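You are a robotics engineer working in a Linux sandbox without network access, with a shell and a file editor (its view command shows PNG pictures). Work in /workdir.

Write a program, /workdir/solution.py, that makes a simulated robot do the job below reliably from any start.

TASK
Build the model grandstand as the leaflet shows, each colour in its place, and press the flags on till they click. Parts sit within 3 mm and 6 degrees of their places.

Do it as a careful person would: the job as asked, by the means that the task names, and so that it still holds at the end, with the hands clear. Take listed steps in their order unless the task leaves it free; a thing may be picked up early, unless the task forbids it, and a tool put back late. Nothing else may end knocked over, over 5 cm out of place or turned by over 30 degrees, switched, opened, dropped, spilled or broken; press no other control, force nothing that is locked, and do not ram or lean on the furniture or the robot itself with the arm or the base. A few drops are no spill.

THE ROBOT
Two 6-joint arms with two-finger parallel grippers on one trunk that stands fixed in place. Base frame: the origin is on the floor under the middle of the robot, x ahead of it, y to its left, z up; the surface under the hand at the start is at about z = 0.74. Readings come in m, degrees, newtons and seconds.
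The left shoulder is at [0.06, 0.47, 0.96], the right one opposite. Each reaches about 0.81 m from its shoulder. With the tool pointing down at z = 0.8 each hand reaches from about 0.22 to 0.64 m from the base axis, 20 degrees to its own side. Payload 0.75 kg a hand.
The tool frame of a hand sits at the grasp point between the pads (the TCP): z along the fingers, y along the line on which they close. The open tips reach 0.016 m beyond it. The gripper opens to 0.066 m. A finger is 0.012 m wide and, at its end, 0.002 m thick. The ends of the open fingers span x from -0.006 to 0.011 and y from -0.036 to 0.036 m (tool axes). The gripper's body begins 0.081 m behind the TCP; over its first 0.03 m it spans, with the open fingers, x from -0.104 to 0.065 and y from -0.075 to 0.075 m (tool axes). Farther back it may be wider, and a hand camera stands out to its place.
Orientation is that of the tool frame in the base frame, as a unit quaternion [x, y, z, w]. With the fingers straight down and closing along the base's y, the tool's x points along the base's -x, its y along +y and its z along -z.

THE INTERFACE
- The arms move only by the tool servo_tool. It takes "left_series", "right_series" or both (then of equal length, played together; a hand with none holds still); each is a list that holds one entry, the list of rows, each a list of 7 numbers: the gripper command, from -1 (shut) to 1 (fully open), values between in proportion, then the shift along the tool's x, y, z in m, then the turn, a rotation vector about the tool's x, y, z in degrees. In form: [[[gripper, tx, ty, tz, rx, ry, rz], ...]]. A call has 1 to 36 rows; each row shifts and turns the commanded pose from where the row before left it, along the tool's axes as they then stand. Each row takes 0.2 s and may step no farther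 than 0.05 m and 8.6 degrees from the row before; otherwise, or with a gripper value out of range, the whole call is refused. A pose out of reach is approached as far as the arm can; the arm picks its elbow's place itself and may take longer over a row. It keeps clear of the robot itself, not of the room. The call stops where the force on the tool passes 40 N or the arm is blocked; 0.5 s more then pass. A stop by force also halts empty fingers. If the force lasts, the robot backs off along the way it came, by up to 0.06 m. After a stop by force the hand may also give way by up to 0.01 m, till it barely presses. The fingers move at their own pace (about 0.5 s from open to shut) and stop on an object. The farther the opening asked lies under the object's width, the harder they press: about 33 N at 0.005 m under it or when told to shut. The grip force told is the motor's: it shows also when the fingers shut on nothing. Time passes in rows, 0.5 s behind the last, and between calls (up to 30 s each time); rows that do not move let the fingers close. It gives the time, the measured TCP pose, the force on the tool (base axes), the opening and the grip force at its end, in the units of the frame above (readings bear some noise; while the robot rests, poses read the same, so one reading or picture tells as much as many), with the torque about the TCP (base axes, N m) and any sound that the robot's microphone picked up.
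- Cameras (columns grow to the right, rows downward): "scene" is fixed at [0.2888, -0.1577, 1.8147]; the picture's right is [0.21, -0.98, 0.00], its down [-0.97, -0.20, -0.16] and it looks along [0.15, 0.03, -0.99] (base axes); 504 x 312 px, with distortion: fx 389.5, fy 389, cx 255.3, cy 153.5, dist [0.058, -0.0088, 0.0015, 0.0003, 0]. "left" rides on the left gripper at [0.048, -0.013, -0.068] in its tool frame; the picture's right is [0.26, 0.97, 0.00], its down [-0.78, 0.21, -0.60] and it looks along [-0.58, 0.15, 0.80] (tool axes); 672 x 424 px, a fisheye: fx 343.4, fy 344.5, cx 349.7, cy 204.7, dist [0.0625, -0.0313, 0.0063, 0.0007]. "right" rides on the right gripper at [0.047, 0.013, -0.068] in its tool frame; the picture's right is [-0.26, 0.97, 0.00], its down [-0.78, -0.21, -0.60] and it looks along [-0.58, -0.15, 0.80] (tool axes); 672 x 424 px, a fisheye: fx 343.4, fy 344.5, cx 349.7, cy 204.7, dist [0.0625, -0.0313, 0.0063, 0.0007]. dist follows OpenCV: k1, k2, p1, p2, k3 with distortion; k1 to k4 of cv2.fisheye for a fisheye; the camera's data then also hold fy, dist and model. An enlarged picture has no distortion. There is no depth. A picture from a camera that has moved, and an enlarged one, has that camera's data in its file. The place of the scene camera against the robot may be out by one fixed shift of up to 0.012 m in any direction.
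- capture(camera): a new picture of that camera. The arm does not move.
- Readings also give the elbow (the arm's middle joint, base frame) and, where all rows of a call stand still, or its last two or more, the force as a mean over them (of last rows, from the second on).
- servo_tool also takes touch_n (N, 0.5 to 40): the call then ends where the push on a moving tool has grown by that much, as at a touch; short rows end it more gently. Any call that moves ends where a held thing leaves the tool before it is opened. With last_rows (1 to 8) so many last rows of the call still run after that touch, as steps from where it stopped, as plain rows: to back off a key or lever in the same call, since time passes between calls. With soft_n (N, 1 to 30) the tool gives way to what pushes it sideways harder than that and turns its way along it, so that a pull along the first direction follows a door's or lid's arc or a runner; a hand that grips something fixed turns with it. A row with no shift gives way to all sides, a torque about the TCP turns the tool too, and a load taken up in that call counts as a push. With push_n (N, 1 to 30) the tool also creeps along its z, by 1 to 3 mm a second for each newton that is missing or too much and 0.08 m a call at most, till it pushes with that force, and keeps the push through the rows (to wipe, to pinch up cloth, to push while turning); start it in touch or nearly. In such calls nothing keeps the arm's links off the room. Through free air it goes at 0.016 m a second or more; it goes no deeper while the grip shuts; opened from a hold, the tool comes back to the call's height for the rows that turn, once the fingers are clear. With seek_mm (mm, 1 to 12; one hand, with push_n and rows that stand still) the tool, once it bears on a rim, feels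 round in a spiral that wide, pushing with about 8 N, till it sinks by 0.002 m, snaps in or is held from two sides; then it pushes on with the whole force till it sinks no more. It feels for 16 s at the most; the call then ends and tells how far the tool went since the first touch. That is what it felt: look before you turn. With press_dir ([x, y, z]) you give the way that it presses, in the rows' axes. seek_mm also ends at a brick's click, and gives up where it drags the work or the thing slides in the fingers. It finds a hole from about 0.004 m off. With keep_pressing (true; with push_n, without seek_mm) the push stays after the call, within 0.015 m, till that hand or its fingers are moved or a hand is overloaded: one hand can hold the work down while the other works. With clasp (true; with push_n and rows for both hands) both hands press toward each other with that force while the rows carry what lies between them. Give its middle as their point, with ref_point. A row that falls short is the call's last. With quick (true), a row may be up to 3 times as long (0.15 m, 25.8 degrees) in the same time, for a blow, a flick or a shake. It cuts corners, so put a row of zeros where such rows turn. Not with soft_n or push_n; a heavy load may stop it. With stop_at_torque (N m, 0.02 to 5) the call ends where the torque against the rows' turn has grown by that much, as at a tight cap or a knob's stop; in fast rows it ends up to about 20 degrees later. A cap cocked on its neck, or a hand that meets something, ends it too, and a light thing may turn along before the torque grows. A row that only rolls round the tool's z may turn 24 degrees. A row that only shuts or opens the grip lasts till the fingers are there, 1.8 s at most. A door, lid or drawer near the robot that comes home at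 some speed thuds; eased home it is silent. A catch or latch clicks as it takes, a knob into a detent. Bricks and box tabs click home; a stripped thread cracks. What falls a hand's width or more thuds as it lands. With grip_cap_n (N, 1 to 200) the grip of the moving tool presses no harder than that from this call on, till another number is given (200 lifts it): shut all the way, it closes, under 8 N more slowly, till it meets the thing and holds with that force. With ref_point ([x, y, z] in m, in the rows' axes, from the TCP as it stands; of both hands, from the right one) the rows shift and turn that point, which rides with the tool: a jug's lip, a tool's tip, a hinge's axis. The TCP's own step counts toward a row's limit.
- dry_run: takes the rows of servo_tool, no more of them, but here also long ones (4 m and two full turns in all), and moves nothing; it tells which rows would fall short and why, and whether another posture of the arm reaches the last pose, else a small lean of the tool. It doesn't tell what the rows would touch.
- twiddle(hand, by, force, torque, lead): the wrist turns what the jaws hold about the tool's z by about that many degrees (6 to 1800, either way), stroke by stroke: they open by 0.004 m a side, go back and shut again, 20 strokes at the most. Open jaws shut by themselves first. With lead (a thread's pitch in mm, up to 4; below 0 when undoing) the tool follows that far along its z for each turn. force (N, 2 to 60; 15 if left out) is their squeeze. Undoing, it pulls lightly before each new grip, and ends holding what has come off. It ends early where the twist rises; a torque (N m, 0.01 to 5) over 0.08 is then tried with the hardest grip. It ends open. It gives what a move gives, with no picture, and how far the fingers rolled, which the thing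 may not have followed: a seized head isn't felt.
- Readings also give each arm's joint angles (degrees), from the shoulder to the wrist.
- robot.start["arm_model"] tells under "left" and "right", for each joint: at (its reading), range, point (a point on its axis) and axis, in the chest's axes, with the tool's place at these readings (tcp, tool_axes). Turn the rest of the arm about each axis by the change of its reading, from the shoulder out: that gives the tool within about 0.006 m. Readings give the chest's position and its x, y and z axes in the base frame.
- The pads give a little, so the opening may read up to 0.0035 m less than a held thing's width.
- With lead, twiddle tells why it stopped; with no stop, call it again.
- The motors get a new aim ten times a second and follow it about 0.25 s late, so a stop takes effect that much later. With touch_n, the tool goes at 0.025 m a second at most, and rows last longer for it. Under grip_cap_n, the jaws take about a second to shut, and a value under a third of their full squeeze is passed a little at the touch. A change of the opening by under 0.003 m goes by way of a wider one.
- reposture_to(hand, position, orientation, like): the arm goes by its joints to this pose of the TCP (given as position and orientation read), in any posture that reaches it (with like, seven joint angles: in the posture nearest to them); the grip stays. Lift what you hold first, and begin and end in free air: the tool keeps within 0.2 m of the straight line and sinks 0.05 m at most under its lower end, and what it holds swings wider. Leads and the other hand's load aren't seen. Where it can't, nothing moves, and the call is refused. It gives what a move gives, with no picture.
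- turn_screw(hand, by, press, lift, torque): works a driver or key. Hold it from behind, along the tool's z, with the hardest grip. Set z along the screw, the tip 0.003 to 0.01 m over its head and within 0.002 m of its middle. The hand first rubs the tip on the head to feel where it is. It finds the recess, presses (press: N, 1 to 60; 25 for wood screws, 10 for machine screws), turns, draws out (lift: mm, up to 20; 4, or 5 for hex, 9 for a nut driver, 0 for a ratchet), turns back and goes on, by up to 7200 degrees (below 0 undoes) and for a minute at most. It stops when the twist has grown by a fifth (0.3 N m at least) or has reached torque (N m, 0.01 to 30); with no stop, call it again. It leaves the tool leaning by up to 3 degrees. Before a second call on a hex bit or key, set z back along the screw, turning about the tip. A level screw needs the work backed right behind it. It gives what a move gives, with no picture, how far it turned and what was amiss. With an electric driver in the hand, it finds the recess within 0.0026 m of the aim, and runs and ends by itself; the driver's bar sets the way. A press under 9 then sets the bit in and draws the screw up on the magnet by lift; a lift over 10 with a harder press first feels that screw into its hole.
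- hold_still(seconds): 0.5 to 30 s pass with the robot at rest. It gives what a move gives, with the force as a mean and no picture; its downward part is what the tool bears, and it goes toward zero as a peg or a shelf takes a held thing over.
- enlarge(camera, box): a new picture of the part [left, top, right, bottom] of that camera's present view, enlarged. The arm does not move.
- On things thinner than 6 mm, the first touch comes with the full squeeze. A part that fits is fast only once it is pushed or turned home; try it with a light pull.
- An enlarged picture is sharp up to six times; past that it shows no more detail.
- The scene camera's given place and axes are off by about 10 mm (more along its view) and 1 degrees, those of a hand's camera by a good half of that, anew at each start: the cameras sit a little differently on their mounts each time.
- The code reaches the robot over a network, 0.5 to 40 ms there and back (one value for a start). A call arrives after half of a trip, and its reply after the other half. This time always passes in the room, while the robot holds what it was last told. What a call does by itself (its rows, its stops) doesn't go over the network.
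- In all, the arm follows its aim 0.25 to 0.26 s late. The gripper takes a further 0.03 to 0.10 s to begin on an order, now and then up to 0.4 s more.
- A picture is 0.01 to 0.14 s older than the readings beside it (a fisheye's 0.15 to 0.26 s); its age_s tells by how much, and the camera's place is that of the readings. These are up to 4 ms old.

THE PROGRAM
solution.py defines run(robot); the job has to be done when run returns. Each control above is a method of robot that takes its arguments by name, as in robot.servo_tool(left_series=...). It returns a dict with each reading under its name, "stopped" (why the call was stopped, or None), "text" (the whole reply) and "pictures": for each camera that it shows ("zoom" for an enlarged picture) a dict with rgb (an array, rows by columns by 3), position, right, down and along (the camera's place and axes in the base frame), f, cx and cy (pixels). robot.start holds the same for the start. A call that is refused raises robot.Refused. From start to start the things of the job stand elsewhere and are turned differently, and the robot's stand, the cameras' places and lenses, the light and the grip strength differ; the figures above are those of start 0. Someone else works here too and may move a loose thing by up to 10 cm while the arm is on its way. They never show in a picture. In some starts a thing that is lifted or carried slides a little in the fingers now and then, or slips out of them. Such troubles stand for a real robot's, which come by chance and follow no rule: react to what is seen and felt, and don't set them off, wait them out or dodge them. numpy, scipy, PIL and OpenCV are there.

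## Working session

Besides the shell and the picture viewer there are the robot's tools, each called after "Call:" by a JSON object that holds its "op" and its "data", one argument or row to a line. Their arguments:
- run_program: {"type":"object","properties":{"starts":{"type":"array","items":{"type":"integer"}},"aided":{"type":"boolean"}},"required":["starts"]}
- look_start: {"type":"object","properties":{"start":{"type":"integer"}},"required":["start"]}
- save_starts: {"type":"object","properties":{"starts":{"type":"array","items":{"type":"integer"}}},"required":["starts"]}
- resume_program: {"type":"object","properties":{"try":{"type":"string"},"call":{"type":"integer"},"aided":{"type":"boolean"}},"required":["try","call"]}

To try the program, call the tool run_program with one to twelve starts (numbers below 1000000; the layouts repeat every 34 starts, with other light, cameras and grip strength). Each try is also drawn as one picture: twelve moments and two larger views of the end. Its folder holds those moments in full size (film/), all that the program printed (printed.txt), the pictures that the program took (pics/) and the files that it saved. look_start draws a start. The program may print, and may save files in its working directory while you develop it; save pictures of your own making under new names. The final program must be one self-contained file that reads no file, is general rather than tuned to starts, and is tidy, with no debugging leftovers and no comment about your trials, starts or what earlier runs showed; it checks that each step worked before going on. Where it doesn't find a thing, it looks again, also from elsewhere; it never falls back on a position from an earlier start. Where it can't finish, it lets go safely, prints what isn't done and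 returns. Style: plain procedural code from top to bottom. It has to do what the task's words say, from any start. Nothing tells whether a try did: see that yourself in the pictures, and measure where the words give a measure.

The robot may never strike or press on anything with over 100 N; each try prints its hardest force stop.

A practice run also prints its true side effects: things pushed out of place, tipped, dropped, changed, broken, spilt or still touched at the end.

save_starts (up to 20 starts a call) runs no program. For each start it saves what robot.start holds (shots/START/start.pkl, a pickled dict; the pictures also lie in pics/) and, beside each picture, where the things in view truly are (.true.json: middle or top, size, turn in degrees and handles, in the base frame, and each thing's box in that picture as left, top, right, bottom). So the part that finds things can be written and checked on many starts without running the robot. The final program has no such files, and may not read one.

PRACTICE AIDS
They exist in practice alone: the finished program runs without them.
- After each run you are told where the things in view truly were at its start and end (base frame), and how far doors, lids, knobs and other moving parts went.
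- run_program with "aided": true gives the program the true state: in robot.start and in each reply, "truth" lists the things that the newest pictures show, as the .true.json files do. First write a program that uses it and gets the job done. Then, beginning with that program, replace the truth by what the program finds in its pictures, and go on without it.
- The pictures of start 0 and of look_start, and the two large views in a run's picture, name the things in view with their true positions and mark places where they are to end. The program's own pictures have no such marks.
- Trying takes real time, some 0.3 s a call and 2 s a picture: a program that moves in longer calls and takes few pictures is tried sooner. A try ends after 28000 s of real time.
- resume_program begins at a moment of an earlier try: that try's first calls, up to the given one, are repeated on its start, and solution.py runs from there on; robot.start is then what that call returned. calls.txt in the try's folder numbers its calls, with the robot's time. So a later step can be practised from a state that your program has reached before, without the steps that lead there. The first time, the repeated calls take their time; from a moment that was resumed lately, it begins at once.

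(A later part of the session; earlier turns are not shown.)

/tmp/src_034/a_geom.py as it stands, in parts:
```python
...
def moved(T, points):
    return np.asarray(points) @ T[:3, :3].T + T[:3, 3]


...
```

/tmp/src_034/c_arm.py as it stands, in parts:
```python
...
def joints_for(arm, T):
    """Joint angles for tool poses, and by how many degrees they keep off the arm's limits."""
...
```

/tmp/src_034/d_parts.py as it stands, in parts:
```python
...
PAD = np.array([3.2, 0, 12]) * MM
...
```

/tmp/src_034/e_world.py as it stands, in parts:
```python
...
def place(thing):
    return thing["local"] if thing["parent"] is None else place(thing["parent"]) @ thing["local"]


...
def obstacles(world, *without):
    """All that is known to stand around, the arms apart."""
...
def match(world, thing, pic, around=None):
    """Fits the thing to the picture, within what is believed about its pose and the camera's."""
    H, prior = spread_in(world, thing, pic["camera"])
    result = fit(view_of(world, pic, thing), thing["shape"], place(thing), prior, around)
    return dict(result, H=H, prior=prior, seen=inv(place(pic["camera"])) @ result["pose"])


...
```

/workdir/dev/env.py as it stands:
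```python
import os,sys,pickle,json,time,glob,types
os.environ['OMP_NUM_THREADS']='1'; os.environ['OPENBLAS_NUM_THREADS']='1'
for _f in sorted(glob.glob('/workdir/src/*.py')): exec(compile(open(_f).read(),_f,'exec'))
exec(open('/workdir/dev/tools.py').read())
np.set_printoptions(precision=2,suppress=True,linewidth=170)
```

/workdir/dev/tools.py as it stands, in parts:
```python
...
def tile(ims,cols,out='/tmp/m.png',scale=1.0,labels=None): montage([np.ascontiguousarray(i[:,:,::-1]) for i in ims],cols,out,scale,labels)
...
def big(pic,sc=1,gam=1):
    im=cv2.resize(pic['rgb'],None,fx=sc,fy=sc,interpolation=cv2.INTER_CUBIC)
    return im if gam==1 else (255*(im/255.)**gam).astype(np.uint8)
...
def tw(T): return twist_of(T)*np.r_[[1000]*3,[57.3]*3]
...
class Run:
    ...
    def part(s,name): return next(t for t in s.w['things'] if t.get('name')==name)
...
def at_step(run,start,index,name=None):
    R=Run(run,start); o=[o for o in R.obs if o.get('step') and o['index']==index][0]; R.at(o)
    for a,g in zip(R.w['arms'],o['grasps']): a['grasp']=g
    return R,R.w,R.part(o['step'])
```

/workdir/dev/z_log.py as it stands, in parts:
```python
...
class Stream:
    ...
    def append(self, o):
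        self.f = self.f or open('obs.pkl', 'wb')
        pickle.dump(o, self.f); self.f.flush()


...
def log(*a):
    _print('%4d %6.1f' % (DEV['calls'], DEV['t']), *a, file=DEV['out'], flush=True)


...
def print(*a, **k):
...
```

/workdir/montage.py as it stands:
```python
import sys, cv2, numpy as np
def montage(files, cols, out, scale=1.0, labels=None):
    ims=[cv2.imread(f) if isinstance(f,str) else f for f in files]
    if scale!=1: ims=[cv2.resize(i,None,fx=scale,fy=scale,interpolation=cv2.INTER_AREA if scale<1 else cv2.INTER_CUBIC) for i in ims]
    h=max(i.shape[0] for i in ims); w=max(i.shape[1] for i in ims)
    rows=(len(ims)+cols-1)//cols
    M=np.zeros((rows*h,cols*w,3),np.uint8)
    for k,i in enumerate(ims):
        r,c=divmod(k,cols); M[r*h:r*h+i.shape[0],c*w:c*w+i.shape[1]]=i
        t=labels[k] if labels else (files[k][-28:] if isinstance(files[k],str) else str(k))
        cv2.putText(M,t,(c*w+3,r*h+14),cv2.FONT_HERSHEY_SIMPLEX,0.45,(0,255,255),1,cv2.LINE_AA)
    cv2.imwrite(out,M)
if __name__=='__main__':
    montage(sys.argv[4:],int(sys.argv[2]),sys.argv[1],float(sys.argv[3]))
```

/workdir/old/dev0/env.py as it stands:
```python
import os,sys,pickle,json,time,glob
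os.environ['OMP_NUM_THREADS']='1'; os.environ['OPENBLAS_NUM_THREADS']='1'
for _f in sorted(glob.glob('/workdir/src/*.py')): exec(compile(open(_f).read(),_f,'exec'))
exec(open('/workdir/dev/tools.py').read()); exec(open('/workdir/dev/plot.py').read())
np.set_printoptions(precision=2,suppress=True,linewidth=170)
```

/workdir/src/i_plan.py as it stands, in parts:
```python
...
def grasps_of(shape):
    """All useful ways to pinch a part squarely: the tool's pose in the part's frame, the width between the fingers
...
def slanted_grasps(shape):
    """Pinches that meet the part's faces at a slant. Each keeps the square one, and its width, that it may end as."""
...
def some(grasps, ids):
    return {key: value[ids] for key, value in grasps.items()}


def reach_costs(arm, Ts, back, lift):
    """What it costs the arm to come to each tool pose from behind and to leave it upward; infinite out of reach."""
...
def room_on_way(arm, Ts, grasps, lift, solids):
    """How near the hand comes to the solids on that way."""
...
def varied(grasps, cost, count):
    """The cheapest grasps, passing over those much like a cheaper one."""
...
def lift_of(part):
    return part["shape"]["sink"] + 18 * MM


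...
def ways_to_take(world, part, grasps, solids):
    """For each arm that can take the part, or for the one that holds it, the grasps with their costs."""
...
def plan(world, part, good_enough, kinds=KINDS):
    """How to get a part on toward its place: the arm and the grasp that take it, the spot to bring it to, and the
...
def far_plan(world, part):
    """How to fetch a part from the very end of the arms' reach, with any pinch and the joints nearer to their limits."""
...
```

```bash
cd /workdir && grep -n "REVIEW" runs/037_start144/log.txt; awk '$1>=815 && $1<=837' runs/037_start144/log.txt | grep -v "kit score\|base plate score" | cut -c1-200 | grep -v " off " | head -120
```

```text
1759: 681 1077.0 REVIEW
2221: 819 1312.5 REVIEW
 815 1308.6    drive r 1 CONTACT miss [0.  0.1 0.1] 0.00 F [-0.4 -0.4 -1.4] w 11.3
 816 1309.5    fingers r 33.0 -> 33.3
 817 1312.5    drive r 10 free miss [ 0.26 -0.07 -0.59] 0.19 F [ 0.5  0.7 -4.8] w 33.3
 819 1312.5   fit 818 R roof score 0.68 n 122 strain 0.6 d [ 0.34  0.13 -0.14 -0.05  0.05 -0.04] sd [0.08 0.05 0.16 0.06 0.07 0.05]
 819 1312.5   fit 819 L roof score 0.75 n 160 strain 1.4 d [ 0.13 -0.1  -0.02 -0.08 -0.01  0.02] sd [0.19 0.26 0.12 0.04 0.04 0.06]
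 819 1312.5   fit 819 L roof score 0.76 n 161 strain 0.0 d [ 0.46 -0.38 -0.27 -0.16 -0.01 -0.08] sd [0.34 0.46 0.21 0.05 0.05 0.1 ]
 819 1312.5   fit 819 L roof score 0.57 n 152 strain 1.2 d [-1.13 -3.01  1.9   0.38 -0.07  0.25] sd [0.31 0.57 0.21 0.04 0.05 0.07]
 819 1312.5   fit 819 L roof score 0.76 n 160 strain 0.0 d [ 0.46 -0.39 -0.27 -0.16 -0.01 -0.08] sd [0.34 0.46 0.21 0.05 0.05 0.1 ]
 819 1312.5   fit 819 L roof score 0.78 n 138 strain 10.3 d [ 1.87 -4.15 -0.49 -0.51  0.01  0.05] sd [0.48 0.72 0.32 0.04 0.05 0.11]
 819 1312.5   fit 818 R right flag score 0.82 n 229 strain 0.4 d [ 0.25  0.22  0.7  -0.48  0.26  0.04] sd [0.07 0.18 0.59 0.26 0.12 0.24]
 819 1312.5   fit 819 L right flag score 0.75 n 255 strain 3.5 d [-0.09 -0.14 -0.49  0.37 -0.15 -0.07] sd [0.14 0.24 0.09 0.15 0.11 0.2 ]
 819 1312.5 REVIEW
 820 1317.4    drive l 13 free miss [1.97 1.25 0.6 ] 0.22 F [-9.8  3.9  2.5] w 66.0
 820 1317.4    fingers l 66.0 -> 66.0
 821 1322.6    drive r 20 free miss [-0.03 -0.6  -2.06] 0.58 F [ 1.2  7.9 -2.2] w 33.3
 822 1323.5    fingers r 66.0 -> 66.0
 824 1323.5   fit 823 L left frame score 0.82 n 79 strain 6.5 d [ 0.31  1.79 -0.36 -0.14 -0.05  0.04] sd [0.12 0.28 0.22 0.25 0.16 0.18]
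 824 1323.5   fit 824 R left frame score 0.21 n 17 strain 0.2 d [ 0.04 -0.04 -0.02  0.03 -0.01  0.03] sd [0.32 0.19 0.24 0.25 0.18 0.18]
 824 1323.5   fit 823 L middle frame score 0.80 n 20 strain 0.0 d [-0.02  0.    0.03  0.   -0.   -0.  ] sd [0.17 0.33 0.23 0.3  0.26 0.25]
 824 1323.5   fit 824 R middle frame score 0.37 n 37 strain 0.3 d [ 0.02 -0.08 -0.01  0.03 -0.01  0.09] sd [0.3  0.18 0.25 0.3  0.29 0.21]
 824 1323.5   fit 824 R middle frame score 0.42 n 63 strain 1.2 d [-1.71 -0.07 -1.85  0.03  4.36  0.19] sd [2.78 1.27 1.32 1.13 1.39 1.36]
 824 1323.5   fit 823 L right frame score 0.23 n 22 strain 0.5 d [ 0.11 -0.08 -0.2   0.03  0.04  0.03] sd [0.2  0.49 0.32 0.48 0.18 0.23]
 824 1323.5   fit 824 R right frame score 0.13 n 17 strain 0.2 d [-0.   -0.07  0.01  0.01 -0.    0.03] sd [0.29 0.39 0.38 0.48 0.19 0.23]
 824 1323.5   fit 823 L red row score 0.61 n 500 strain 5.1 d [ 0.23 -0.18  0.19  0.05 -0.16 -0.07] sd [0.08 0.27 0.15 0.08 0.31 0.05]
 824 1323.5   fit 824 R red row score 0.51 n 500 strain 0.2 d [ 0.1   0.02 -0.03  0.   -0.02 -0.01] sd [0.22 0.08 0.13 0.07 0.29 0.08]
 824 1323.5   fit 823 L red row score 0.70 n 500 strain 0.1 d [ 0.31 -0.74  0.46  0.29 -0.41 -0.14] sd [0.11 0.93 0.36 0.17 0.42 0.06]
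 824 1323.5   fit 824 R red row score 0.48 n 500 strain 7.7 d [ 0.04  0.71 -0.34 -0.12  0.01 -0.03] sd [0.24 0.08 0.14 0.09 0.37 0.1 ]
 824 1323.5   fit 824 R red row score 0.54 n 500 strain 0.1 d [ 0.9   0.05 -0.29 -0.09 -0.82 -0.28] sd [0.34 0.13 0.18 0.2  0.7  0.36]
 824 1323.5   fit 823 L red row score 0.65 n 500 strain 5.5 d [-0.53 -0.27  0.59  0.2   0.19  0.16] sd [0.1  0.3  0.15 0.08 0.37 0.05]
 824 1323.5   fit 823 L white row score 0.64 n 444 strain 2.4 d [ 0.04  0.04  0.17  0.03  0.06 -0.04] sd [0.06 0.25 0.11 0.04 0.15 0.04]
 824 1323.5   fit 824 R white row score 0.69 n 500 strain 0.8 d [-0.06  0.02  0.11  0.02 -0.02  0.01] sd [0.18 0.06 0.1  0.05 0.15 0.07]
 824 1323.5   fit 823 L blue row score 0.66 n 478 strain 3.5 d [-0.11 -0.24  0.03  0.03 -0.03  0.02] sd [0.07 0.23 0.09 0.04 0.14 0.04]
 824 1323.5   fit 824 R blue row score 0.30 n 433 strain 0.1 d [ 0.05 -0.02 -0.02  0.   -0.   -0.01] sd [0.17 0.08 0.1  0.05 0.14 0.07]
 824 1323.5   fit 823 L blue row score 0.72 n 478 strain 0.2 d [-0.01 -1.25 -0.16  0.06 -0.18 -0.02] sd [0.18 0.68 0.18 0.09 0.52 0.08]
 824 1323.5   fit 824 R blue row score 0.30 n 427 strain 2.0 d [-0.13  0.99  0.23  0.06  0.1   0.06] sd [0.21 0.12 0.13 0.08 0.46 0.1 ]
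 824 1323.5   fit 824 R blue row score 0.34 n 433 strain 0.2 d [ 1.25 -0.07 -0.52  0.05  0.2   0.02] sd [0.52 0.24 0.2  0.23 1.13 0.61]
 824 1323.5   fit 823 L blue row score 0.72 n 478 strain 0.2 d [-0.01 -1.25 -0.16  0.06 -0.18 -0.02] sd [0.18 0.68 0.18 0.09 0.52 0.08]
 824 1323.5   fit 823 L yellow figure score 0.69 n 213 strain 0.5 d [-0.06  0.01 -0.01  0.02  0.02 -0.14] sd [0.08 0.23 0.1  0.3  0.25 0.37]
 824 1323.5   fit 824 R yellow figure score 0.50 n 281 strain 0.1 d [-0.01  0.03  0.01  0.05  0.    0.04] sd [0.19 0.09 0.12 0.27 0.26 0.36]
 824 1323.5   fit 823 L yellow figure score 0.70 n 185 strain 0.3 d [-0.15 -1.06 -0.52  2.16 -0.02 -1.06] sd [0.12 1.42 0.36 1.59 0.49 0.99]
 824 1323.5   fit 824 R yellow figure score 0.50 n 280 strain 2.2 d [ 0.05  1.23  0.42 -1.5  -0.14  0.67] sd [0.21 0.15 0.14 0.54 0.47 0.76]
 824 1323.5   fit 824 R yellow figure score 0.51 n 283 strain 1.0 d [-2.57  0.51  1.5   0.49 -0.74  0.82] sd [1.58 0.26 0.9  0.62 1.82 1.12]
 824 1323.5   fit 823 L yellow figure score 0.70 n 204 strain 3.4 d [ 2.38 -0.45 -1.54  0.02  0.79 -0.73] sd [0.11 0.27 0.11 0.52 0.46 0.76]
 824 1323.5   fit 823 L green figure score 0.66 n 213 strain 0.7 d [-0.08 -0.02  0.    0.04  0.07  0.11] sd [0.08 0.23 0.09 0.28 0.25 0.37]
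 824 1323.5   fit 824 R green figure score 0.30 n 277 strain 0.1 d [ 0.   -0.03  0.01 -0.06 -0.01 -0.04] sd [0.19 0.09 0.12 0.27 0.26 0.36]
 824 1323.5   fit 823 L green figure score 0.69 n 187 strain 0.4 d [-0.2  -1.49 -0.58  1.96  0.95  0.27] sd [0.11 0.92 0.25 1.19 0.41 0.88]
 824 1323.5   fit 824 R green figure score 0.29 n 282 strain 3.3 d [-0.06  1.21  0.36 -1.36 -0.19  0.2 ] sd [0.21 0.14 0.13 0.65 0.39 0.68]
 824 1323.5   fit 824 R green figure score 0.36 n 293 strain 1.1 d [-2.59 -0.7   1.21 -1.42 -1.08 -1.18] sd [1.91 0.31 0.89 0.67 2.04 1.16]
 824 1323.5   fit 823 L green figure score 0.69 n 187 strain 0.4 d [-0.2  -1.49 -0.58  1.96  0.95  0.27] sd [0.11 0.92 0.25 1.19 0.41 0.88]
 824 1323.5   fit 823 L orange figure score 0.65 n 126 strain 1.0 d [-0.04 -0.05 -0.08  0.01 -0.05  0.15] sd [0.08 0.23 0.09 0.3  0.28 0.37]
 824 1323.5   fit 824 R orange figure score 0.38 n 152 strain 0.2 d [-0.01  0.04 -0.    0.01 -0.    0.11] sd [0.19 0.08 0.12 0.28 0.28 0.35]
 824 1323.5   fit 823 L orange figure score 0.69 n 129 strain 0.2 d [ 0.17 -0.51 -0.31  0.99 -1.05  1.36] sd [0.26 1.93 0.31 1.36 0.62 1.02]
 824 1323.5   fit 824 R orange figure score 0.39 n 155 strain 0.7 d [-0.07  0.61  0.16 -0.55 -0.06  0.62] sd [0.23 0.13 0.14 0.9  0.61 0.69]
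 824 1323.5   fit 824 R orange figure score 0.41 n 159 strain 0.7 d [-1.83 -0.09 -0.12 -1.99 -1.66  2.19] sd [2.52 0.24 1.21 1.17 3.93 1.07]
 824 1323.5   fit 823 L orange figure score 0.66 n 109 strain 2.1 d [ 1.93 -0.1  -0.46 -0.13 -0.16 -0.05] sd [0.13 0.26 0.12 0.94 0.59 0.67]
 824 1323.5   fit 823 L yellow board score 0.61 n 81 strain 1.6 d [ 0.07 -0.15 -0.1  -0.11  0.05 -0.04] sd [0.14 0.21 0.11 0.14 0.25 0.06]
 824 1323.5   fit 824 R yellow board score 0.70 n 112 strain 2.4 d [-0.01 -0.06  0.18 -0.04  0.01  0.02] sd [0.21 0.07 0.11 0.1  0.24 0.08]
 824 1323.5   fit 823 L green board score 0.63 n 100 strain 0.9 d [-0.02 -0.02  0.1   0.04 -0.   -0.02] sd [0.14 0.21 0.1  0.12 0.25 0.06]
 824 1323.5   fit 824 R green board score 0.54 n 112 strain 2.3 d [ 0.04  0.16  0.03  0.07  0.04 -0.03] sd [0.2  0.09 0.11 0.1  0.24 0.08]
 824 1323.5   fit 823 L green board score 0.64 n 96 strain 0.0 d [ 0.01  0.5   0.39  0.18  0.07 -0.16] sd [0.52 2.71 0.86 0.23 0.8  0.14]
 824 1323.5   fit 824 R green board score 0.56 n 112 strain 0.8 d [ 0.08 -0.12 -0.17 -0.01 -0.31 -0.02] sd [0.4  0.1  0.11 0.11 0.72 0.12]
 824 1323.5   fit 824 R green board score 0.59 n 117 strain 0.8 d [ 2.09 -0.21 -0.47 -1.02 -1.97 -1.95] sd [1.35 0.36 0.59 0.8  1.73 1.17]
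 824 1323.5   fit 823 L green board score 0.65 n 100 strain 2.6 d [-1.91  0.42  0.8   1.2   1.65  1.76] sd [0.4  0.21 0.1  0.11 0.77 0.11]
 824 1323.5   fit 823 L back left post score 0.82 n 118 strain 6.3 d [-0.22 -0.22  0.01  0.04  0.01  0.02] sd [0.11 0.19 0.11 0.1  0.06 0.28]
 824 1323.5   fit 824 R back left post score 0.75 n 25 strain 0.3 d [ 0.08 -0.06 -0.02 -0.01 -0.01  0.01] sd [0.18 0.11 0.17 0.1  0.09 0.28]
 824 1323.5   fit 823 L front left post score 0.75 n 89 strain 9.3 d [ 0.1  -0.2   0.    0.04  0.15  0.15] sd [0.1  0.17 0.08 0.08 0.06 0.25]
 824 1323.5   fit 824 R front left post score 0.70 n 152 strain 1.4 d [-0.13  0.05  0.11  0.    0.02  0.16] sd [0.19 0.1  0.12 0.06 0.08 0.23]
 824 1323.5   fit 823 L back right post score 0.65 n 30 strain 0.0 d [-0.    0.    0.04 -0.02 -0.02 -0.02] sd [0.2  0.24 0.14 0.16 0.12 0.46]
 824 1323.5   fit 824 R back right post score 0.65 n 68 strain 1.6 d [ 0.    0.03  0.05  0.14  0.01 -0.  ] sd [0.24 0.14 0.14 0.1  0.13 0.45]
 824 1323.5   fit 823 L front right post score 0.68 n 68 strain 0.3 d [-0.01  0.01  0.02 -0.02 -0.03 -0.08] sd [0.11 0.18 0.13 0.09 0.08 0.29]
 824 1323.5   fit 824 R front right post score 0.56 n 152 strain 2.3 d [-0.05 -0.08  0.01  0.05  0.    0.05] sd [0.18 0.11 0.12 0.07 0.09 0.27]
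 824 1323.5   fit 823 L front right post score 0.72 n 68 strain 0.5 d [-0.59 -0.16  0.1   1.12  0.13 -3.91] sd [0.21 2.99 0.25 5.21 0.21 1.36]
 824 1323.5   fit 824 R front right post score 0.54 n 152 strain 2.8 d [-0.    0.16 -0.02 -1.    0.07  1.44] sd [0.23 0.17 0.16 0.11 0.14 0.67]
 824 1323.5   fit 824 R front right post score 0.58 n 152 strain 0.2 d [-1.06  0.32  0.05  0.58  1.17 -0.54] sd [2.39 1.01 0.95 0.93 2.2  0.88]
 824 1323.5   fit 823 L front right post score 0.67 n 70 strain 0.7 d [ 0.72 -0.33  0.31 -0.43 -1.05 -0.57] sd [0.19 0.22 0.18 0.12 0.14 0.63]
 824 1323.5   fit 823 L roof score 0.72 n 176 strain 5.5 d [-0.05 -0.09  0.21  0.04 -0.02  0.02] sd [0.09 0.18 0.05 0.02 0.04 0.04]
 824 1323.5   fit 824 R roof score 0.70 n 389 strain 2.4 d [ 0.01 -0.07 -0.12 -0.   -0.04  0.01] sd [0.14 0.11 0.06 0.03 0.04 0.06]
 825 1334.1    drive l 23 free miss [-3.58 -0.75  0.25] 0.73 F [-5.9 10.6 -0.4] w 66.0
 825 1334.1    fingers l 66.0 -> 66.0
 826 1338.8    drive r 17 free miss [-0.1   0.96  1.34] 0.42 F [4.7 7.2 1.7] w 66.0
 826 1338.8    fingers r 66.0 -> 66.0
 828 1338.8   fit 827 L middle frame score 0.48 n 63 strain 2.2 d [ 0.42 -0.25  0.45 -1.17  1.71  0.6 ] sd [0.86 0.65 1.18 0.58 1.02 0.67]
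 828 1338.8   fit 828 R middle frame score 0.25 n 60 strain 2.7 d [-0.63  0.15 -1.03  0.58  1.31 -0.23] sd [0.64 0.65 1.01 0.54 0.67 0.61]
 828 1338.8   fit 827 L middle frame score 0.43 n 60 strain 0.7 d [-0.42 -1.63  1.05  0.57  2.3  -2.71] sd [2.09 1.25 2.86 1.27 3.07 1.08]
 828 1338.8   fit 828 R middle frame score 0.37 n 69 strain 0.1 d [-0.47  0.46  0.23  0.35  0.36  0.34] sd [0.61 0.75 1.15 0.58 0.68 0.71]
 828 1338.8   fit 828 R middle frame score 0.46 n 59 strain 0.4 d [-1.12  0.39  1.68  0.77  0.72  0.91] sd [1.91 1.45 2.85 1.8  2.6  0.75]
 828 1338.8   fit 827 L middle frame score 0.38 n 39 strain 0.6 d [ 0.59  0.41 -1.31 -0.15  0.2  -0.16] sd [0.62 0.67 1.22 0.61 1.07 0.75]
 829 1343.3    drive l 13 free miss [ 2.26 -0.4  -1.34] 0.36 F [1.3 0.2 3.6] w 66.0
 829 1343.3    fingers l 66.0 -> 66.0
 830 1346.5    drive r 10 free miss [ 1.81 -1.48 -0.48] 0.36 F [-4.9 -9.9 -0.8] w 66.0
 830 1346.5    fingers r 66.0 -> 66.0
 832 1346.5   fit 831 L middle frame score 0.16 n 55 strain 3.9 d [-7.99 -4.56 -0.22  0.18 -0.61 -0.3 ] sd [0.88 1.93 1.16 1.52 1.11 1.39]
 832 1346.5   fit 832 R middle frame score 0.36 n 41 strain 3.7 d [ 0.89 -1.2   0.78 -0.66  2.3  -0.93] sd [0.78 1.19 1.41 1.23 1.04 1.21]
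 832 1346.5   fit 831 L middle frame score 0.11 n 37 strain 0.1 d [ 0.83 -1.14  0.34  1.49 -0.8   0.16] sd [1.58 4.9  2.88 4.73 1.98 2.01]
 832 1346.5   fit 832 R middle frame score 0.32 n 41 strain 0.2 d [-0.16 -0.91  0.43 -1.89  1.7  -1.43] sd [2.29 2.88 3.09 2.74 3.22 2.07]
 832 1346.5   fit 832 R middle frame score 0.32 n 41 strain 0.2 d [-0.16 -0.91  0.43 -1.89  1.7  -1.43] sd [2.29 2.88 3.09 2.74 3.22 2.07]
 832 1346.5   fit 831 L middle frame score 0.08 n 39 strain 1.3 d [-5.32  0.32 -0.62 -1.2  -2.23  1.78] sd [1.61 4.16 2.85 3.13 2.52 3.59]
 833 1352.5    drive l 17 free miss [ 0.83 -1.9   0.28] 1.39 F [-13.    2.8   1.6] w 66.0
 833 1352.5    fingers l 66.0 -> 66.0
 834 1360.5    drive r 32 free miss [1.62 0.48 4.21] 3.25 F [-8.1 -1.9  3.9] w 66.0
 834 1360.5    fingers r 66.0 -> 66.0
 836 1360.5   fit 835 L middle frame score 0.00 n 0 strain 0.0 d [0. 0. 0. 0. 0. 0.] sd [1.02 1.14 1.05 1.58 1.58 1.58]
 836 1360.5   fit 836 R middle frame score 0.00 n 0 strain 0.0 d [0. 0. 0. 0. 0. 0.] sd [1.02 1.51 1.1  1.58 1.58 1.58]
 836 1360.5 NOT CONFIRMED middle frame
 836 1360.5 STEP middle frame
 837 1367.4    drive l 21 free miss [-2.1  -1.04  0.11] 0.56 F [ 6.2 -1.6  2. ] w 66.0
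```

```bash
cd /workdir && cat > /tmp/t.py <<'EOF'
exec(open('/workdir/dev/env.py').read())
R,w,p=at_step(37,167,76)
p=w['parts'][7]
print(p['name'], place(p)[:3,3], p['known'], np.round(place(p)[:3,:3],2))
print('leaflet', tw(w['leaflet']['local']))
t=time.time()
s=plan(w,p,0,['rest']); print(s['cost'], time.time()-t)
s=far_plan(w,p); print(s['cost'], time.time()-t)
for arm in w['arms']:
    for g in (grasps_of(p['shape']), slanted_grasps(p['shape'])):
        Ts=place(p)@g['G']
        c=reach_costs(arm,Ts,g['back'],lift_of(p)); ok=np.isfinite(c)
        print(arm['name'], len(Ts), ok.sum(), room_on_way(arm,Ts[ok],some(g,ok),lift_of(p),obstacles(w,p)).max()*1000 if ok.any() else None,
              room_on_way(arm,Ts[ok],some(g,ok),lift_of(p),obstacles(w,p,w['leaflet'])).max()*1000 if ok.any() else None)
EOF
python /tmp/t.py; ls runs/037_start167/pics | head -60 | tr '\n' ' '; cat dev/tools.py | head -80
```

```text
green figure [0.67 0.02 0.75] True [[-0.09 -0.01  1.  ]
 [ 1.    0.01  0.09]
 [-0.01  1.    0.01]]
leaflet [184.69  50.11 -20.93  -2.67 -61.9   -4.43]
inf 4.539942502975464
inf 7.303614616394043
left 3202 0 None None
left 9705 0 None None
right 3202 0 None None
right 9705 0 None None
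000_left.json 000_left.png 000_right.json 000_right.png 000_scene.json 000_scene.png 006_right.json 006_right.png 008_right.json 008_right.png 009_right.json 009_right.png 012_right.json 012_right.png 014_right.json 014_right.png 017_right.json 017_right.png 019_right.json 019_right.png 020_right.json 020_right.png 024_left.json 024_left.png 025_left.json 025_left.png 028_left.json 028_left.png 030_left.json 030_left.png 033_left.json 033_left.png 035_left.json 035_left.png 039_right.json 039_right.png 040_zoom.json 040_zoom.png 042_zoom.json 042_zoom.png 043_zoom.json 043_zoom.png 045_zoom.json 045_zoom.png 048_left.json 048_left.png 049_zoom.json 049_zoom.png 050_zoom.json 050_zoom.png 051_zoom.json 051_zoom.png 054_right.json 054_right.png 055_zoom.json 055_zoom.png 057_right.json 057_right.png 058_zoom.json 058_zoom.png sys.path.insert(0,'/workdir')
from montage import montage
def loadpic(run,idx,start=None):
    d=glob.glob('/workdir/runs/%03d_start%s'%(run,'*' if start is None else start))[0]
    f=glob.glob(d+'/pics/%03d_*.json'%idx)[0]
    c=json.load(open(f)); c={k:(np.array(v) if isinstance(v,list) else v) for k,v in c.items()}
    c['rgb']=cv2.imread(f[:-4]+'png')[:,:,::-1].copy(); return c
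def save(img,out='/tmp/m.png'): cv2.imwrite(out,np.ascontiguousarray(img[:,:,::-1]))
def tile(ims,cols,out='/tmp/m.png',scale=1.0,labels=None): montage([np.ascontiguousarray(i[:,:,::-1]) for i in ims],cols,out,scale,labels)
def draw(img,view,model,T,col=(255,0,255),sc=1,most=1500):
    ids,c,_=visible_edges(view,model,T,most)
    if len(ids):
        for u,v in outline(view,model,T,ids,c)['uv']: cv2.circle(img,(int(((u+.5)*sc-.5)*16),int(((v+.5)*sc-.5)*16)),10,col,-1,cv2.LINE_AA,4)
    return img
def big(pic,sc=1,gam=1):
    im=cv2.resize(pic['rgb'],None,fx=sc,fy=sc,interpolation=cv2.INTER_CUBIC)
    return im if gam==1 else (255*(im/255.)**gam).astype(np.uint8)
def rundata(run,start='*'):
    d=glob.glob('/workdir/runs/%03d_start%s'%(run,start))[0]; out=list(pickle.load(open(d+'/data.pkl','rb')))
    if out[0] is None:
        out[0]=[]; f=open(d+'/obs.pkl','rb')
        try:
            while True: out[0].append(pickle.load(f))
        except EOFError: pass
    return out
def tw(T): return twist_of(T)*np.r_[[1000]*3,[57.3]*3]
def truth(s):
    out={}
    for f in glob.glob('/workdir/shots/%d/pics/*.true.json'%s):
        for t in json.load(open(f))['things']: out[(t['name'],tuple(t['centre']))]=t
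    return list(out.values())
def true_kit(s):
    fr=max([t['centre'] for t in truth(s) if 'frame' in t['name']],key=lambda c:c[1]); return pose([fr[0]-0.075,fr[1]+0.18,0.7637])
def fake_world(s):
    return make_world(types.SimpleNamespace(start=pickle.load(open('/workdir/shots/%d/start.pkl'%s,'rb'))))
def _restore(world, st):
    if len(st[0])==len(world['things'])-1:
        sh=lambda i: i if i is None or i<7 else i+1
        L=[dict(s,**{k:sh(s[k]) for k in ('parent','held') if k in s}) for s in st[0]]
        for s in L[7:]:
            if s.get('built') and s['parent']==6: s['parent']=7
        L.insert(7,dict(local=np.eye(4),parent=6)); C=st[1]
        if C is not None:
            C=np.insert(np.insert(C.astype(float),[56]*6,0,0),[56]*6,0,1); C[56:62,56:62]=CREEP
        st=L,C
    for t, s in zip(world['things'], st[0]):
        t.update(s)
        for k in ('parent', 'held'):
            if k in s: t[k] = None if s[k] is None else world['things'][s[k]]
    if st[1] is not None: world['cov'] = block_diag(st[1].astype(float),np.zeros((len(world['cov'])-len(st[1]),)*2))
class Run:
    def __init__(s,run,start):
        s.run,s.start=run,start; s.obs,s.moves,s.final,st=rundata(run,start)
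        s.w=make_world(types.SimpleNamespace(start=st)); s.taken={o['index']:o for o in s.obs if o.get('thing') is None and 'pin' not in o}
        _restore(s.w,s.final)
        files=sorted(int(os.path.basename(f).split('_')[0]) for f in glob.glob('/workdir/runs/%03d_start%s/pics/*.png'%(run,start)))
        files=[f for f in files if f>0]; s.file=dict(zip(sorted(s.taken)[::-1],files[::-1]))
    def part(s,name): return next(t for t in s.w['things'] if t.get('name')==name)
    def pic(s,i,restore=True):
        o=s.taken[i]
        if restore: _restore(s.w,o['state'])
        return dict(loadpic(s.run,s.file[i],s.start),camera=s.w['arms'][o['arm']]['camera'],index=i)
    def at(s,o): _restore(s.w,o['state'])
def truth_world(s):
    w=fake_world(s); K=true_kit(s); w['kit'].update(local=K,known=True); P=w['parts']
    for a in w['arms']: a['joints']=joints_for(a,home(a))[0]; locate(a)
    T=truth(s); 
    def setp(p,t):
        z=t['centre'][2]-K[2,3]; R=pose(turn=(0,0,t['yaw']+90))
        if t.get('tilt',0)>60: R=R@pose(turn=(0,90,0))
        p.update(known=True,local=pose(np.array(t['centre'])-K[:3,3])@R@pose(-p['shape']['middle']))
        low=moved(p['local'],p['shape']['corners'])[:,2].min(); p['local'][2,3]+=ground(w,p['local'][:3,3])-low
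    tr=[]
    for f in glob.glob('/workdir/shots/%d/pics/*.true.json'%s):
        l=json.load(open(f))['things']
        if len([t for t in l if 'row' in t['name']])>len([t for t in tr if 'row' in t['name']]) : tr=l
    for p,t in zip(P[3:6],[t for t in tr if 'row' in t['name']]): setp(p,t)
    for p,t in zip(P[6:9],[t for t in T if 'figure' in t['name']]): setp(p,t)
    r=[t for t in T if 'grandstand roof' in t['name']]
    if r: setp(P[16],r[0])
```

```bash
cd /workdir && python - <<'EOF'
import glob,re,collections
import numpy as np
stat=collections.defaultdict(list)
for f in sorted(glob.glob('runs/0[23]*_start*/log.txt')):
    L=open(f).read().split('\n')
    idx=[i for i,l in enumerate(L) if l.endswith('REVIEW')]
    for n,i in enumerate(idx):
        call=None; seen=collections.defaultdict(list); roofed=False
        for l in L[i+1:]:
            if ' STEP ' in l or 'REVIEW' in l: break
            if 'NOT CONFIRMED' in l: print(f,l)
            m=re.match(r'\s*(\d+)\s+\S+\s+fit (\d+) (.) (.*) score (\S+) n (\d+)',l)
            if m:
                if call is None: call=m[1]
                if m[1]!=call: 
                    if m[4] not in ('kit','base plate'): seen['AGAIN'].append(m[4])
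                    continue
                if int(m[6])>=30 and m[3] not in [a for a,_ in seen[m[4]]]: seen[m[4]].append((m[3],float(m[5])))
        roofed='roof' in seen
        if seen.get('AGAIN'): print(f,'roofed' if roofed else '','again',set(seen['AGAIN']))
        for k,v in seen.items():
            if k not in('AGAIN','kit','base plate') and v: stat[(roofed,k)].append((np.mean([s for _,s in v]),max(s for _,s in v)))
for k in sorted(stat):
    a=np.array(stat[k]); print(k,len(a),'mean',np.sort(a[:,0])[:5].round(2),'max',np.sort(a[:,1])[:5].round(2))
EOF
```

```text
runs/023_start0/log.txt  again {'right frame'}
runs/023_start10/log.txt  970 1570.4 NOT CONFIRMED wall
runs/023_start10/log.txt roofed again {'wall', 'right frame'}
runs/023_start14/log.txt  again {'wall', 'right frame', 'middle frame'}
runs/023_start14/log.txt roofed again {'left frame', 'right frame'}
runs/023_start5/log.txt  again {'right frame'}
runs/023_start5/log.txt roofed again {'back right post', 'middle frame'}
runs/023_start9/log.txt  again {'left frame', 'right frame', 'middle frame'}
runs/023_start9/log.txt roofed again {'blue row', 'orange figure', 'middle frame'}
runs/026_start10/log.txt  again {'right frame', 'middle frame'}
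runs/026_start12/log.txt  again {'right frame', 'middle frame'}
runs/026_start12/log.txt roofed again {'wall'}
runs/026_start16/log.txt  again {'middle frame'}
runs/026_start18/log.txt  again {'right frame', 'middle frame'}
runs/026_start18/log.txt  813 1324.4 NOT CONFIRMED wall
runs/026_start18/log.txt roofed again {'wall'}
runs/026_start19/log.txt  again {'left frame', 'right frame'}
runs/026_start19/log.txt roofed again {'right frame'}
runs/026_start2/log.txt  again {'left frame'}
runs/027_start38/log.txt  again {'right frame'}
runs/027_start38/log.txt roofed again {'blue row', 'orange figure'}
runs/027_start40/log.txt  again {'left frame', 'right frame'}
runs/027_start41/log.txt  again {'middle frame'}
runs/027_start42/log.txt  again {'middle frame'}
runs/027_start45/log.txt  again {'left frame', 'right frame', 'middle frame'}
runs/027_start45/log.txt roofed again {'back right post', 'left frame'}
runs/027_start49/log.txt  again {'middle frame'}
runs/027_start49/log.txt roofed again {'green figure', 'left frame', 'white row'}
runs/029_start36/log.txt  again {'left frame', 'right frame', 'middle frame'}
runs/029_start36/log.txt  again {'blue row', 'back right post', 'right frame', 'white row', 'yellow board', 'front right post', 'front left post', 'roof', 'yellow figure', 'orange figure', 'red row', 'back left post', 'green figure', 'left frame', 'green board', 'middle frame'}
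runs/029_start37/log.txt  again {'left frame', 'right frame', 'middle frame'}
runs/029_start39/log.txt  again {'left frame'}
runs/029_start41/log.txt roofed again {'right frame'}
runs/029_start43/log.txt  again {'right frame'}
runs/029_start44/log.txt  again {'left frame'}
runs/029_start47/log.txt  again {'left frame'}
runs/029_start47/log.txt roofed again {'back left post'}
runs/029_start48/log.txt  again {'right frame', 'middle frame'}
runs/029_start50/log.txt  again {'left frame'}
runs/031_start107/log.txt  again {'right frame', 'middle frame'}
runs/031_start113/log.txt  again {'right frame'}
runs/032_start20/log.txt roofed again {'blue row', 'green figure', 'orange figure', 'white row'}
runs/032_start22/log.txt  again {'middle frame'}
runs/032_start23/log.txt  again {'right frame'}
runs/032_start23/log.txt roofed again {'middle frame'}
runs/032_start26/log.txt  again {'blue row', 'back right post', 'right frame', 'white row', 'yellow board', 'front right post', 'front left post', 'roof', 'yellow figure', 'orange figure', 'red row', 'back left post', 'green figure', 'left frame', 'green board', 'middle frame'}
runs/032_start27/log.txt  again {'middle frame'}
runs/032_start28/log.txt  again {'red row'}
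runs/032_start28/log.txt roofed again {'blue row', 'right frame', 'orange figure'}
runs/032_start30/log.txt  again {'right frame', 'middle frame'}
runs/034_start102/log.txt  again {'right frame', 'middle frame'}
runs/034_start32/log.txt  again {'left frame', 'middle frame'}
runs/034_start32/log.txt roofed again {'back right post'}
runs/034_start55/log.txt roofed again {'middle frame'}
runs/034_start56/log.txt  again {'middle frame'}
runs/034_start56/log.txt roofed again {'middle frame'}
runs/034_start58/log.txt roofed again {'yellow figure', 'red row'}
runs/034_start81/log.txt  again {'right frame'}
runs/034_start81/log.txt roofed again {'blue row', 'orange figure'}
runs/037_start138/log.txt  again {'right frame', 'middle frame'}
runs/037_start138/log.txt roofed again {'green figure', 'back right post', 'white row'}
runs/037_start140/log.txt  again {'right frame', 'middle frame'}
runs/037_start140/log.txt roofed again {'blue row', 'orange figure'}
runs/037_start141/log.txt  again {'right frame'}
runs/037_start143/log.txt  again {'right frame', 'middle frame'}
runs/037_start143/log.txt roofed again {'blue row', 'orange figure'}
runs/037_start144/log.txt  again {'wall', 'right frame'}
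runs/037_start144/log.txt  836 1360.5 NOT CONFIRMED middle frame
runs/037_start144/log.txt roofed again {'middle frame'}
runs/037_start145/log.txt  again {'right frame'}
runs/037_start145/log.txt roofed again {'blue row', 'white row', 'orange figure', 'green figure', 'right frame'}
runs/037_start147/log.txt  again {'right frame'}
runs/037_start152/log.txt  again {'right frame'}
(False, 'back left post') 63 mean [0.61 0.63 0.64 0.64 0.67] max [0.61 0.63 0.67 0.67 0.7 ]
(False, 'back right post') 64 mean [0.49 0.51 0.58 0.62 0.62] max [0.49 0.51 0.61 0.62 0.64]
(False, 'blue row') 65 mean [0.62 0.62 0.69 0.7  0.7 ] max [0.63 0.67 0.7  0.7  0.7 ]
(False, 'front left post') 65 mean [0.62 0.64 0.64 0.65 0.66] max [0.67 0.67 0.68 0.69 0.7 ]
(False, 'front right post') 65 mean [0.58 0.6  0.6  0.62 0.62] max [0.6  0.62 0.63 0.64 0.66]
(False, 'green board') 65 mean [0.65 0.66 0.68 0.7  0.7 ] max [0.67 0.69 0.7  0.73 0.74]
(False, 'green figure') 65 mean [0.53 0.59 0.61 0.62 0.62] max [0.58 0.63 0.63 0.64 0.65]
(False, 'left frame') 64 mean [0.4  0.44 0.47 0.48 0.48] max [0.43 0.49 0.51 0.52 0.52]
(False, 'middle frame') 62 mean [0.21 0.33 0.34 0.35 0.37] max [0.21 0.34 0.35 0.37 0.38]
(False, 'orange figure') 65 mean [0.54 0.61 0.62 0.62 0.62] max [0.57 0.64 0.65 0.65 0.65]
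(False, 'red row') 65 mean [0.27 0.32 0.36 0.36 0.4 ] max [0.29 0.36 0.37 0.39 0.42]
(False, 'right frame') 51 mean [0.23 0.24 0.24 0.24 0.26] max [0.23 0.24 0.24 0.24 0.26]
(False, 'wall') 65 mean [0.4  0.41 0.44 0.44 0.44] max [0.43 0.47 0.48 0.49 0.5 ]
(False, 'white row') 65 mean [0.32 0.52 0.6  0.66 0.69] max [0.37 0.52 0.65 0.69 0.71]
(False, 'yellow board') 65 mean [0.76 0.79 0.8  0.8  0.82] max [0.8  0.8  0.81 0.83 0.83]
(False, 'yellow figure') 65 mean [0.58 0.62 0.62 0.62 0.64] max [0.66 0.66 0.66 0.66 0.66]
(True, 'back left post') 55 mean [0.52 0.55 0.56 0.56 0.56] max [0.52 0.56 0.57 0.58 0.59]
(True, 'back right post') 56 mean [0.19 0.26 0.36 0.4  0.46] max [0.19 0.26 0.4  0.46 0.46]
(True, 'blue row') 56 mean [0.46 0.48 0.49 0.5  0.52] max [0.48 0.52 0.55 0.57 0.59]
(True, 'front left post') 56 mean [0.68 0.68 0.7  0.7  0.7 ] max [0.72 0.74 0.74 0.75 0.75]
(True, 'front right post') 56 mean [0.58 0.6  0.62 0.62 0.62] max [0.61 0.61 0.64 0.65 0.65]
(True, 'green board') 56 mean [0.42 0.51 0.54 0.55 0.55] max [0.54 0.56 0.58 0.58 0.61]
(True, 'green figure') 56 mean [0.24 0.4  0.44 0.45 0.45] max [0.25 0.43 0.5  0.51 0.51]
(True, 'left frame') 28 mean [0.35 0.39 0.54 0.55 0.6 ] max [0.35 0.39 0.54 0.6  0.63]
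(True, 'middle frame') 27 mean [0.17 0.37 0.4  0.4  0.45] max [0.17 0.37 0.4  0.4  0.45]
(True, 'orange figure') 56 mean [0.38 0.4  0.4  0.41 0.42] max [0.4  0.42 0.43 0.43 0.46]
(True, 'red row') 56 mean [0.46 0.5  0.52 0.54 0.55] max [0.52 0.54 0.56 0.58 0.58]
(True, 'right frame') 28 mean [0.29 0.39 0.43 0.51 0.51] max [0.29 0.39 0.43 0.51 0.51]
(True, 'roof') 56 mean [0.59 0.6  0.61 0.64 0.65] max [0.63 0.66 0.67 0.67 0.67]
(True, 'wall') 8 mean [0.45 0.51 0.53 0.56 0.72] max [0.45 0.51 0.53 0.64 0.72]
(True, 'white row') 56 mean [0.5  0.5  0.62 0.62 0.63] max [0.53 0.58 0.68 0.69 0.69]
(True, 'yellow board') 56 mean [0.59 0.64 0.65 0.66 0.66] max [0.62 0.64 0.7  0.72 0.73]
(True, 'yellow figure') 56 mean [0.3  0.43 0.45 0.47 0.48] max [0.37 0.49 0.53 0.55 0.57]
```

```bash
cd /workdir && cat > /tmp/t.py <<'EOF'
exec(open('/workdir/dev/env.py').read())
R=Run(37,167); ims=[]
for i in (57,60,73,76):
    pic=R.pic(i); p=R.part('green figure'); im=big(pic,1,0.7)
    ims.append(cv2.resize(im,(560,560)))
tile(ims,2)
R,w,p=at_step(37,167,52)
s=plan(w,p,7,['rest']); g=s['grasp']; print(s['cost'],g['cost'],np.round(g['G'][:3,:3],2),moved(g['G'],PAD)*1000,g['width'],g['narrow'])
print(tw(place(p)))
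for arm,own in ways_to_take(w,p,grasps_of(p['shape']),obstacles(w,p)):
    ids=varied(own,own['cost'],12)
    for i in ids:
        G=own['G'][i]; z=(place(p)@G)[:3,2]
        print(arm['name'],'%.1f'%own['cost'][i],moved(G,PAD)*1000,'w %.1f'%(own['width'][i]*1000),'y',G[:3,1],'tilt %d az %d'%(np.degrees(np.arccos(-z[2])),np.degrees(np.arctan2(z[1],z[0]))), joints_for(arm,place(p)@G)[1].round(1))
EOF
python /tmp/t.py; awk '$1>=44 && $1<=67' runs/034_start65/log.txt | grep -v "kit score\|base plate score" | cut -c1-200; grep -h "fingers missed" runs/0[23]*/log.txt | wc -l;  grep "fingers missed" runs/0[23]*/log.txt
```

```text
11.398797079351663 7.0059213208602875 [[-0.68 -0.26  0.68]
 [-0.18  0.97  0.18]
 [-0.71  0.   -0.71]] [-0.97 -0.26 16.6 ] 0.016399999999999998 0.016399999999999998
[620.42  22.29 744.89  -1.02  -0.01 -59.81]
left 7.0 [-0.97 -0.26 16.6 ] w 16.4 y [-0.26  0.97  0.  ] tilt 45 az -45 1.7
left 7.8 [-0.87 -0.5  16.6 ] w 16.4 y [-0.5   0.87  0.  ] tilt 45 az -30 1.5
  44   83.2   fit 44 R yellow figure score 0.67 n 303 strain 0.0 d [ 0.12 -0.13 -0.3   0.06  0.02  0.13] sd [0.49 0.58 1.21 0.31 0.37 0.5 ]
  44   83.2 pin 44 yellow figure True [-140. -524.  -10.] [-139.92 -520.85  -24.21    0.55    0.33  -33.57]
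  44   83.2 STEP green figure
  44   83.2 PLAN green figure left 11.5 pad [-0.97 -0.26 16.6 ] w 16.4 tilt 45 az -45 rest [ 359.   81.  746.   -0.   -0. -120.] 
  45   90.9    drive r 7 free miss [3.38 0.27 2.33] 0.40 F [5.9 3.2 4.6] w 65.9
  46   91.8    fingers l 32.4 -> 31.9
  47   96.8    drive l 20 free miss [-1.52 -1.27 -1.78] 0.38 F [-11.4   8.7   3.3] w 31.9
  48   96.8   fit 48 L green figure score 0.58 n 292 strain 5.2 d [-1.15  0.54  0.55  0.17  0.08  0.  ] sd [0.37 0.18 0.21 0.31 0.29 0.49]
  48   96.8   fit 48 L green figure score 0.59 n 292 strain 0.2 d [-1.29  0.51  0.61  0.17  0.38 -0.43] sd [0.52 0.24 0.29 0.56 1.   0.95]
  49   96.8   fit 49 L green figure score 0.56 n 292 strain 1.3 d [-0.23 -0.02  0.12 -0.04  0.06 -0.03] sd [0.28 0.13 0.15 0.23 0.26 0.4 ]
  49   96.8   fit 49 L green figure score 0.60 n 293 strain 0.1 d [-0.95 -0.26  0.4  -0.12  0.39  0.28] sd [0.37 0.16 0.21 0.34 0.73 0.67]
  50   98.7    drive l 1 free miss [ 1.42  1.69 -0.04] 0.08 F [-11.5   9.5   4.9] w 31.9
  51   99.8    drive l 1 free miss [ 0.06 -0.35  0.48] 0.26 F [-2.5  1.2  0.9] w 31.9
  52  101.8    drive l 5 free miss [-0.52 -0.05  0.37] 0.35 F [-14.2  10.5   4.7] w 31.9
  53  101.8   fit 53 L green figure score 0.53 n 261 strain 5.7 d [ 0.11 -0.27  0.48  0.16 -0.25 -0.18] sd [0.29 0.15 0.11 0.22 0.28 0.39]
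  54  103.1    drive l 1 free miss [ 0.17  1.39 -0.56] 0.33 F [-6.7  5.9  4.1] w 31.9
  55  104.3    drive l 1 free miss [ 0.02  0.76 -0.48] 0.30 F [ 2.4 -1.7 -1.9] w 31.9
  56  105.4    drive l 1 free miss [ 0.03  0.73 -0.41] 0.26 F [ 2.8 -2.1 -1. ] w 31.9
  57  106.4    fingers l 0.0 -> 13.9
  58  108.3    drive l 5 CONTACT miss [ -2.51   1.53 -10.22] 1.05 F [ 7.1 -3.2 -6.8] w 13.9
  59  108.3   fit 59 L green figure score 0.27 n 211 strain 2.1 d [-0.64  0.17  1.03 -0.06  2.47  0.43] sd [0.55 0.21 0.11 0.53 0.87 0.9 ]
  59  108.3   fit 59 L green figure score 0.73 n 196 strain 3.5 d [ 1.11 -0.05  0.79 -1.62  1.65 14.47] sd [0.46 0.07 0.09 0.31 0.9  0.49]
  59  108.3 PLAN green figure left 4.2 pad [-3.24 -0.07 15.49] w 16.4 tilt 44 az -45 rest [361.  26. 746.  -0.   0. -90.] 
  60  115.4    drive l 19 free miss [ 0.91 -3.57  2.11] 1.06 F [ 0.3 -1.3  2.9] w 13.9
  61  115.4   fit 61 L green figure score 0.57 n 206 strain 0.8 d [ 0.4   0.01 -0.15 -0.21 -0.52 -0.09] sd [0.37 0.11 0.11 0.38 0.75 0.59]
  61  115.4   fit 61 L green figure score 0.57 n 193 strain 0.3 d [ 0.99  0.72 -0.29  0.81 -0.77  3.67] sd [0.55 0.16 0.15 0.46 1.14 1.  ]
  62  118.0    drive l 4 free miss [-0.03  0.77 -0.83] 0.21 F [ 1.1 -0.5  3. ] w 13.9
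  63  118.0   fit 63 L green figure score 0.48 n 207 strain 0.1 d [ 0.09  0.01 -0.01 -0.03 -0.12 -0.04] sd [0.31 0.1  0.09 0.32 0.63 0.55]
  63  118.0   fit 63 L green figure score 0.50 n 189 strain 0.0 d [ 0.59  0.13 -0.12 -0.21 -0.39  0.24] sd [0.55 0.22 0.17 0.59 1.25 1.41]
  64  120.6    drive l 4 CONTACT miss [ 1.07 -0.53  1.75] 0.30 F [-5.7  5.4  8.3] w 13.9
  65  121.7    drive l 1 CONTACT miss [ 0.19 -0.05  0.05] 0.28 F [ 0.9 -1.5 -0.3] w 13.9
  66  122.7    fingers l 36.4 -> 36.9
  67  124.8    drive l 6 free miss [ 0.65  0.84 -2.17] 0.63 F [ 4.8 -6.1 -8.2] w 36.9
  67  124.8 STEP left frame
  67  124.8 PLAN left frame right 8.1 pad [26.   0.  40.5] w 6.0 tilt 29 az 0 park [521. -23. 752.  -0.   0.   0.] 
8
runs/021_start12/log.txt: 182  274.9 TROUBLE RuntimeError: the fingers missed the white row
runs/023_start0/log.txt: 753 1186.1 TROUBLE the fingers missed the left flag
runs/023_start10/log.txt: 780 1231.6 TROUBLE the fingers missed the left flag
runs/023_start10/log.txt: 821 1307.4 TROUBLE the fingers missed the left flag
runs/023_start14/log.txt: 852 1306.6 TROUBLE the fingers missed the left flag
runs/023_start14/log.txt: 901 1398.9 TROUBLE the fingers missed the left flag
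runs/023_start9/log.txt: 809 1364.0 TROUBLE the fingers missed the right flag
runs/037_start167/log.txt:  65  123.8 TROUBLE the fingers missed the green figure
```

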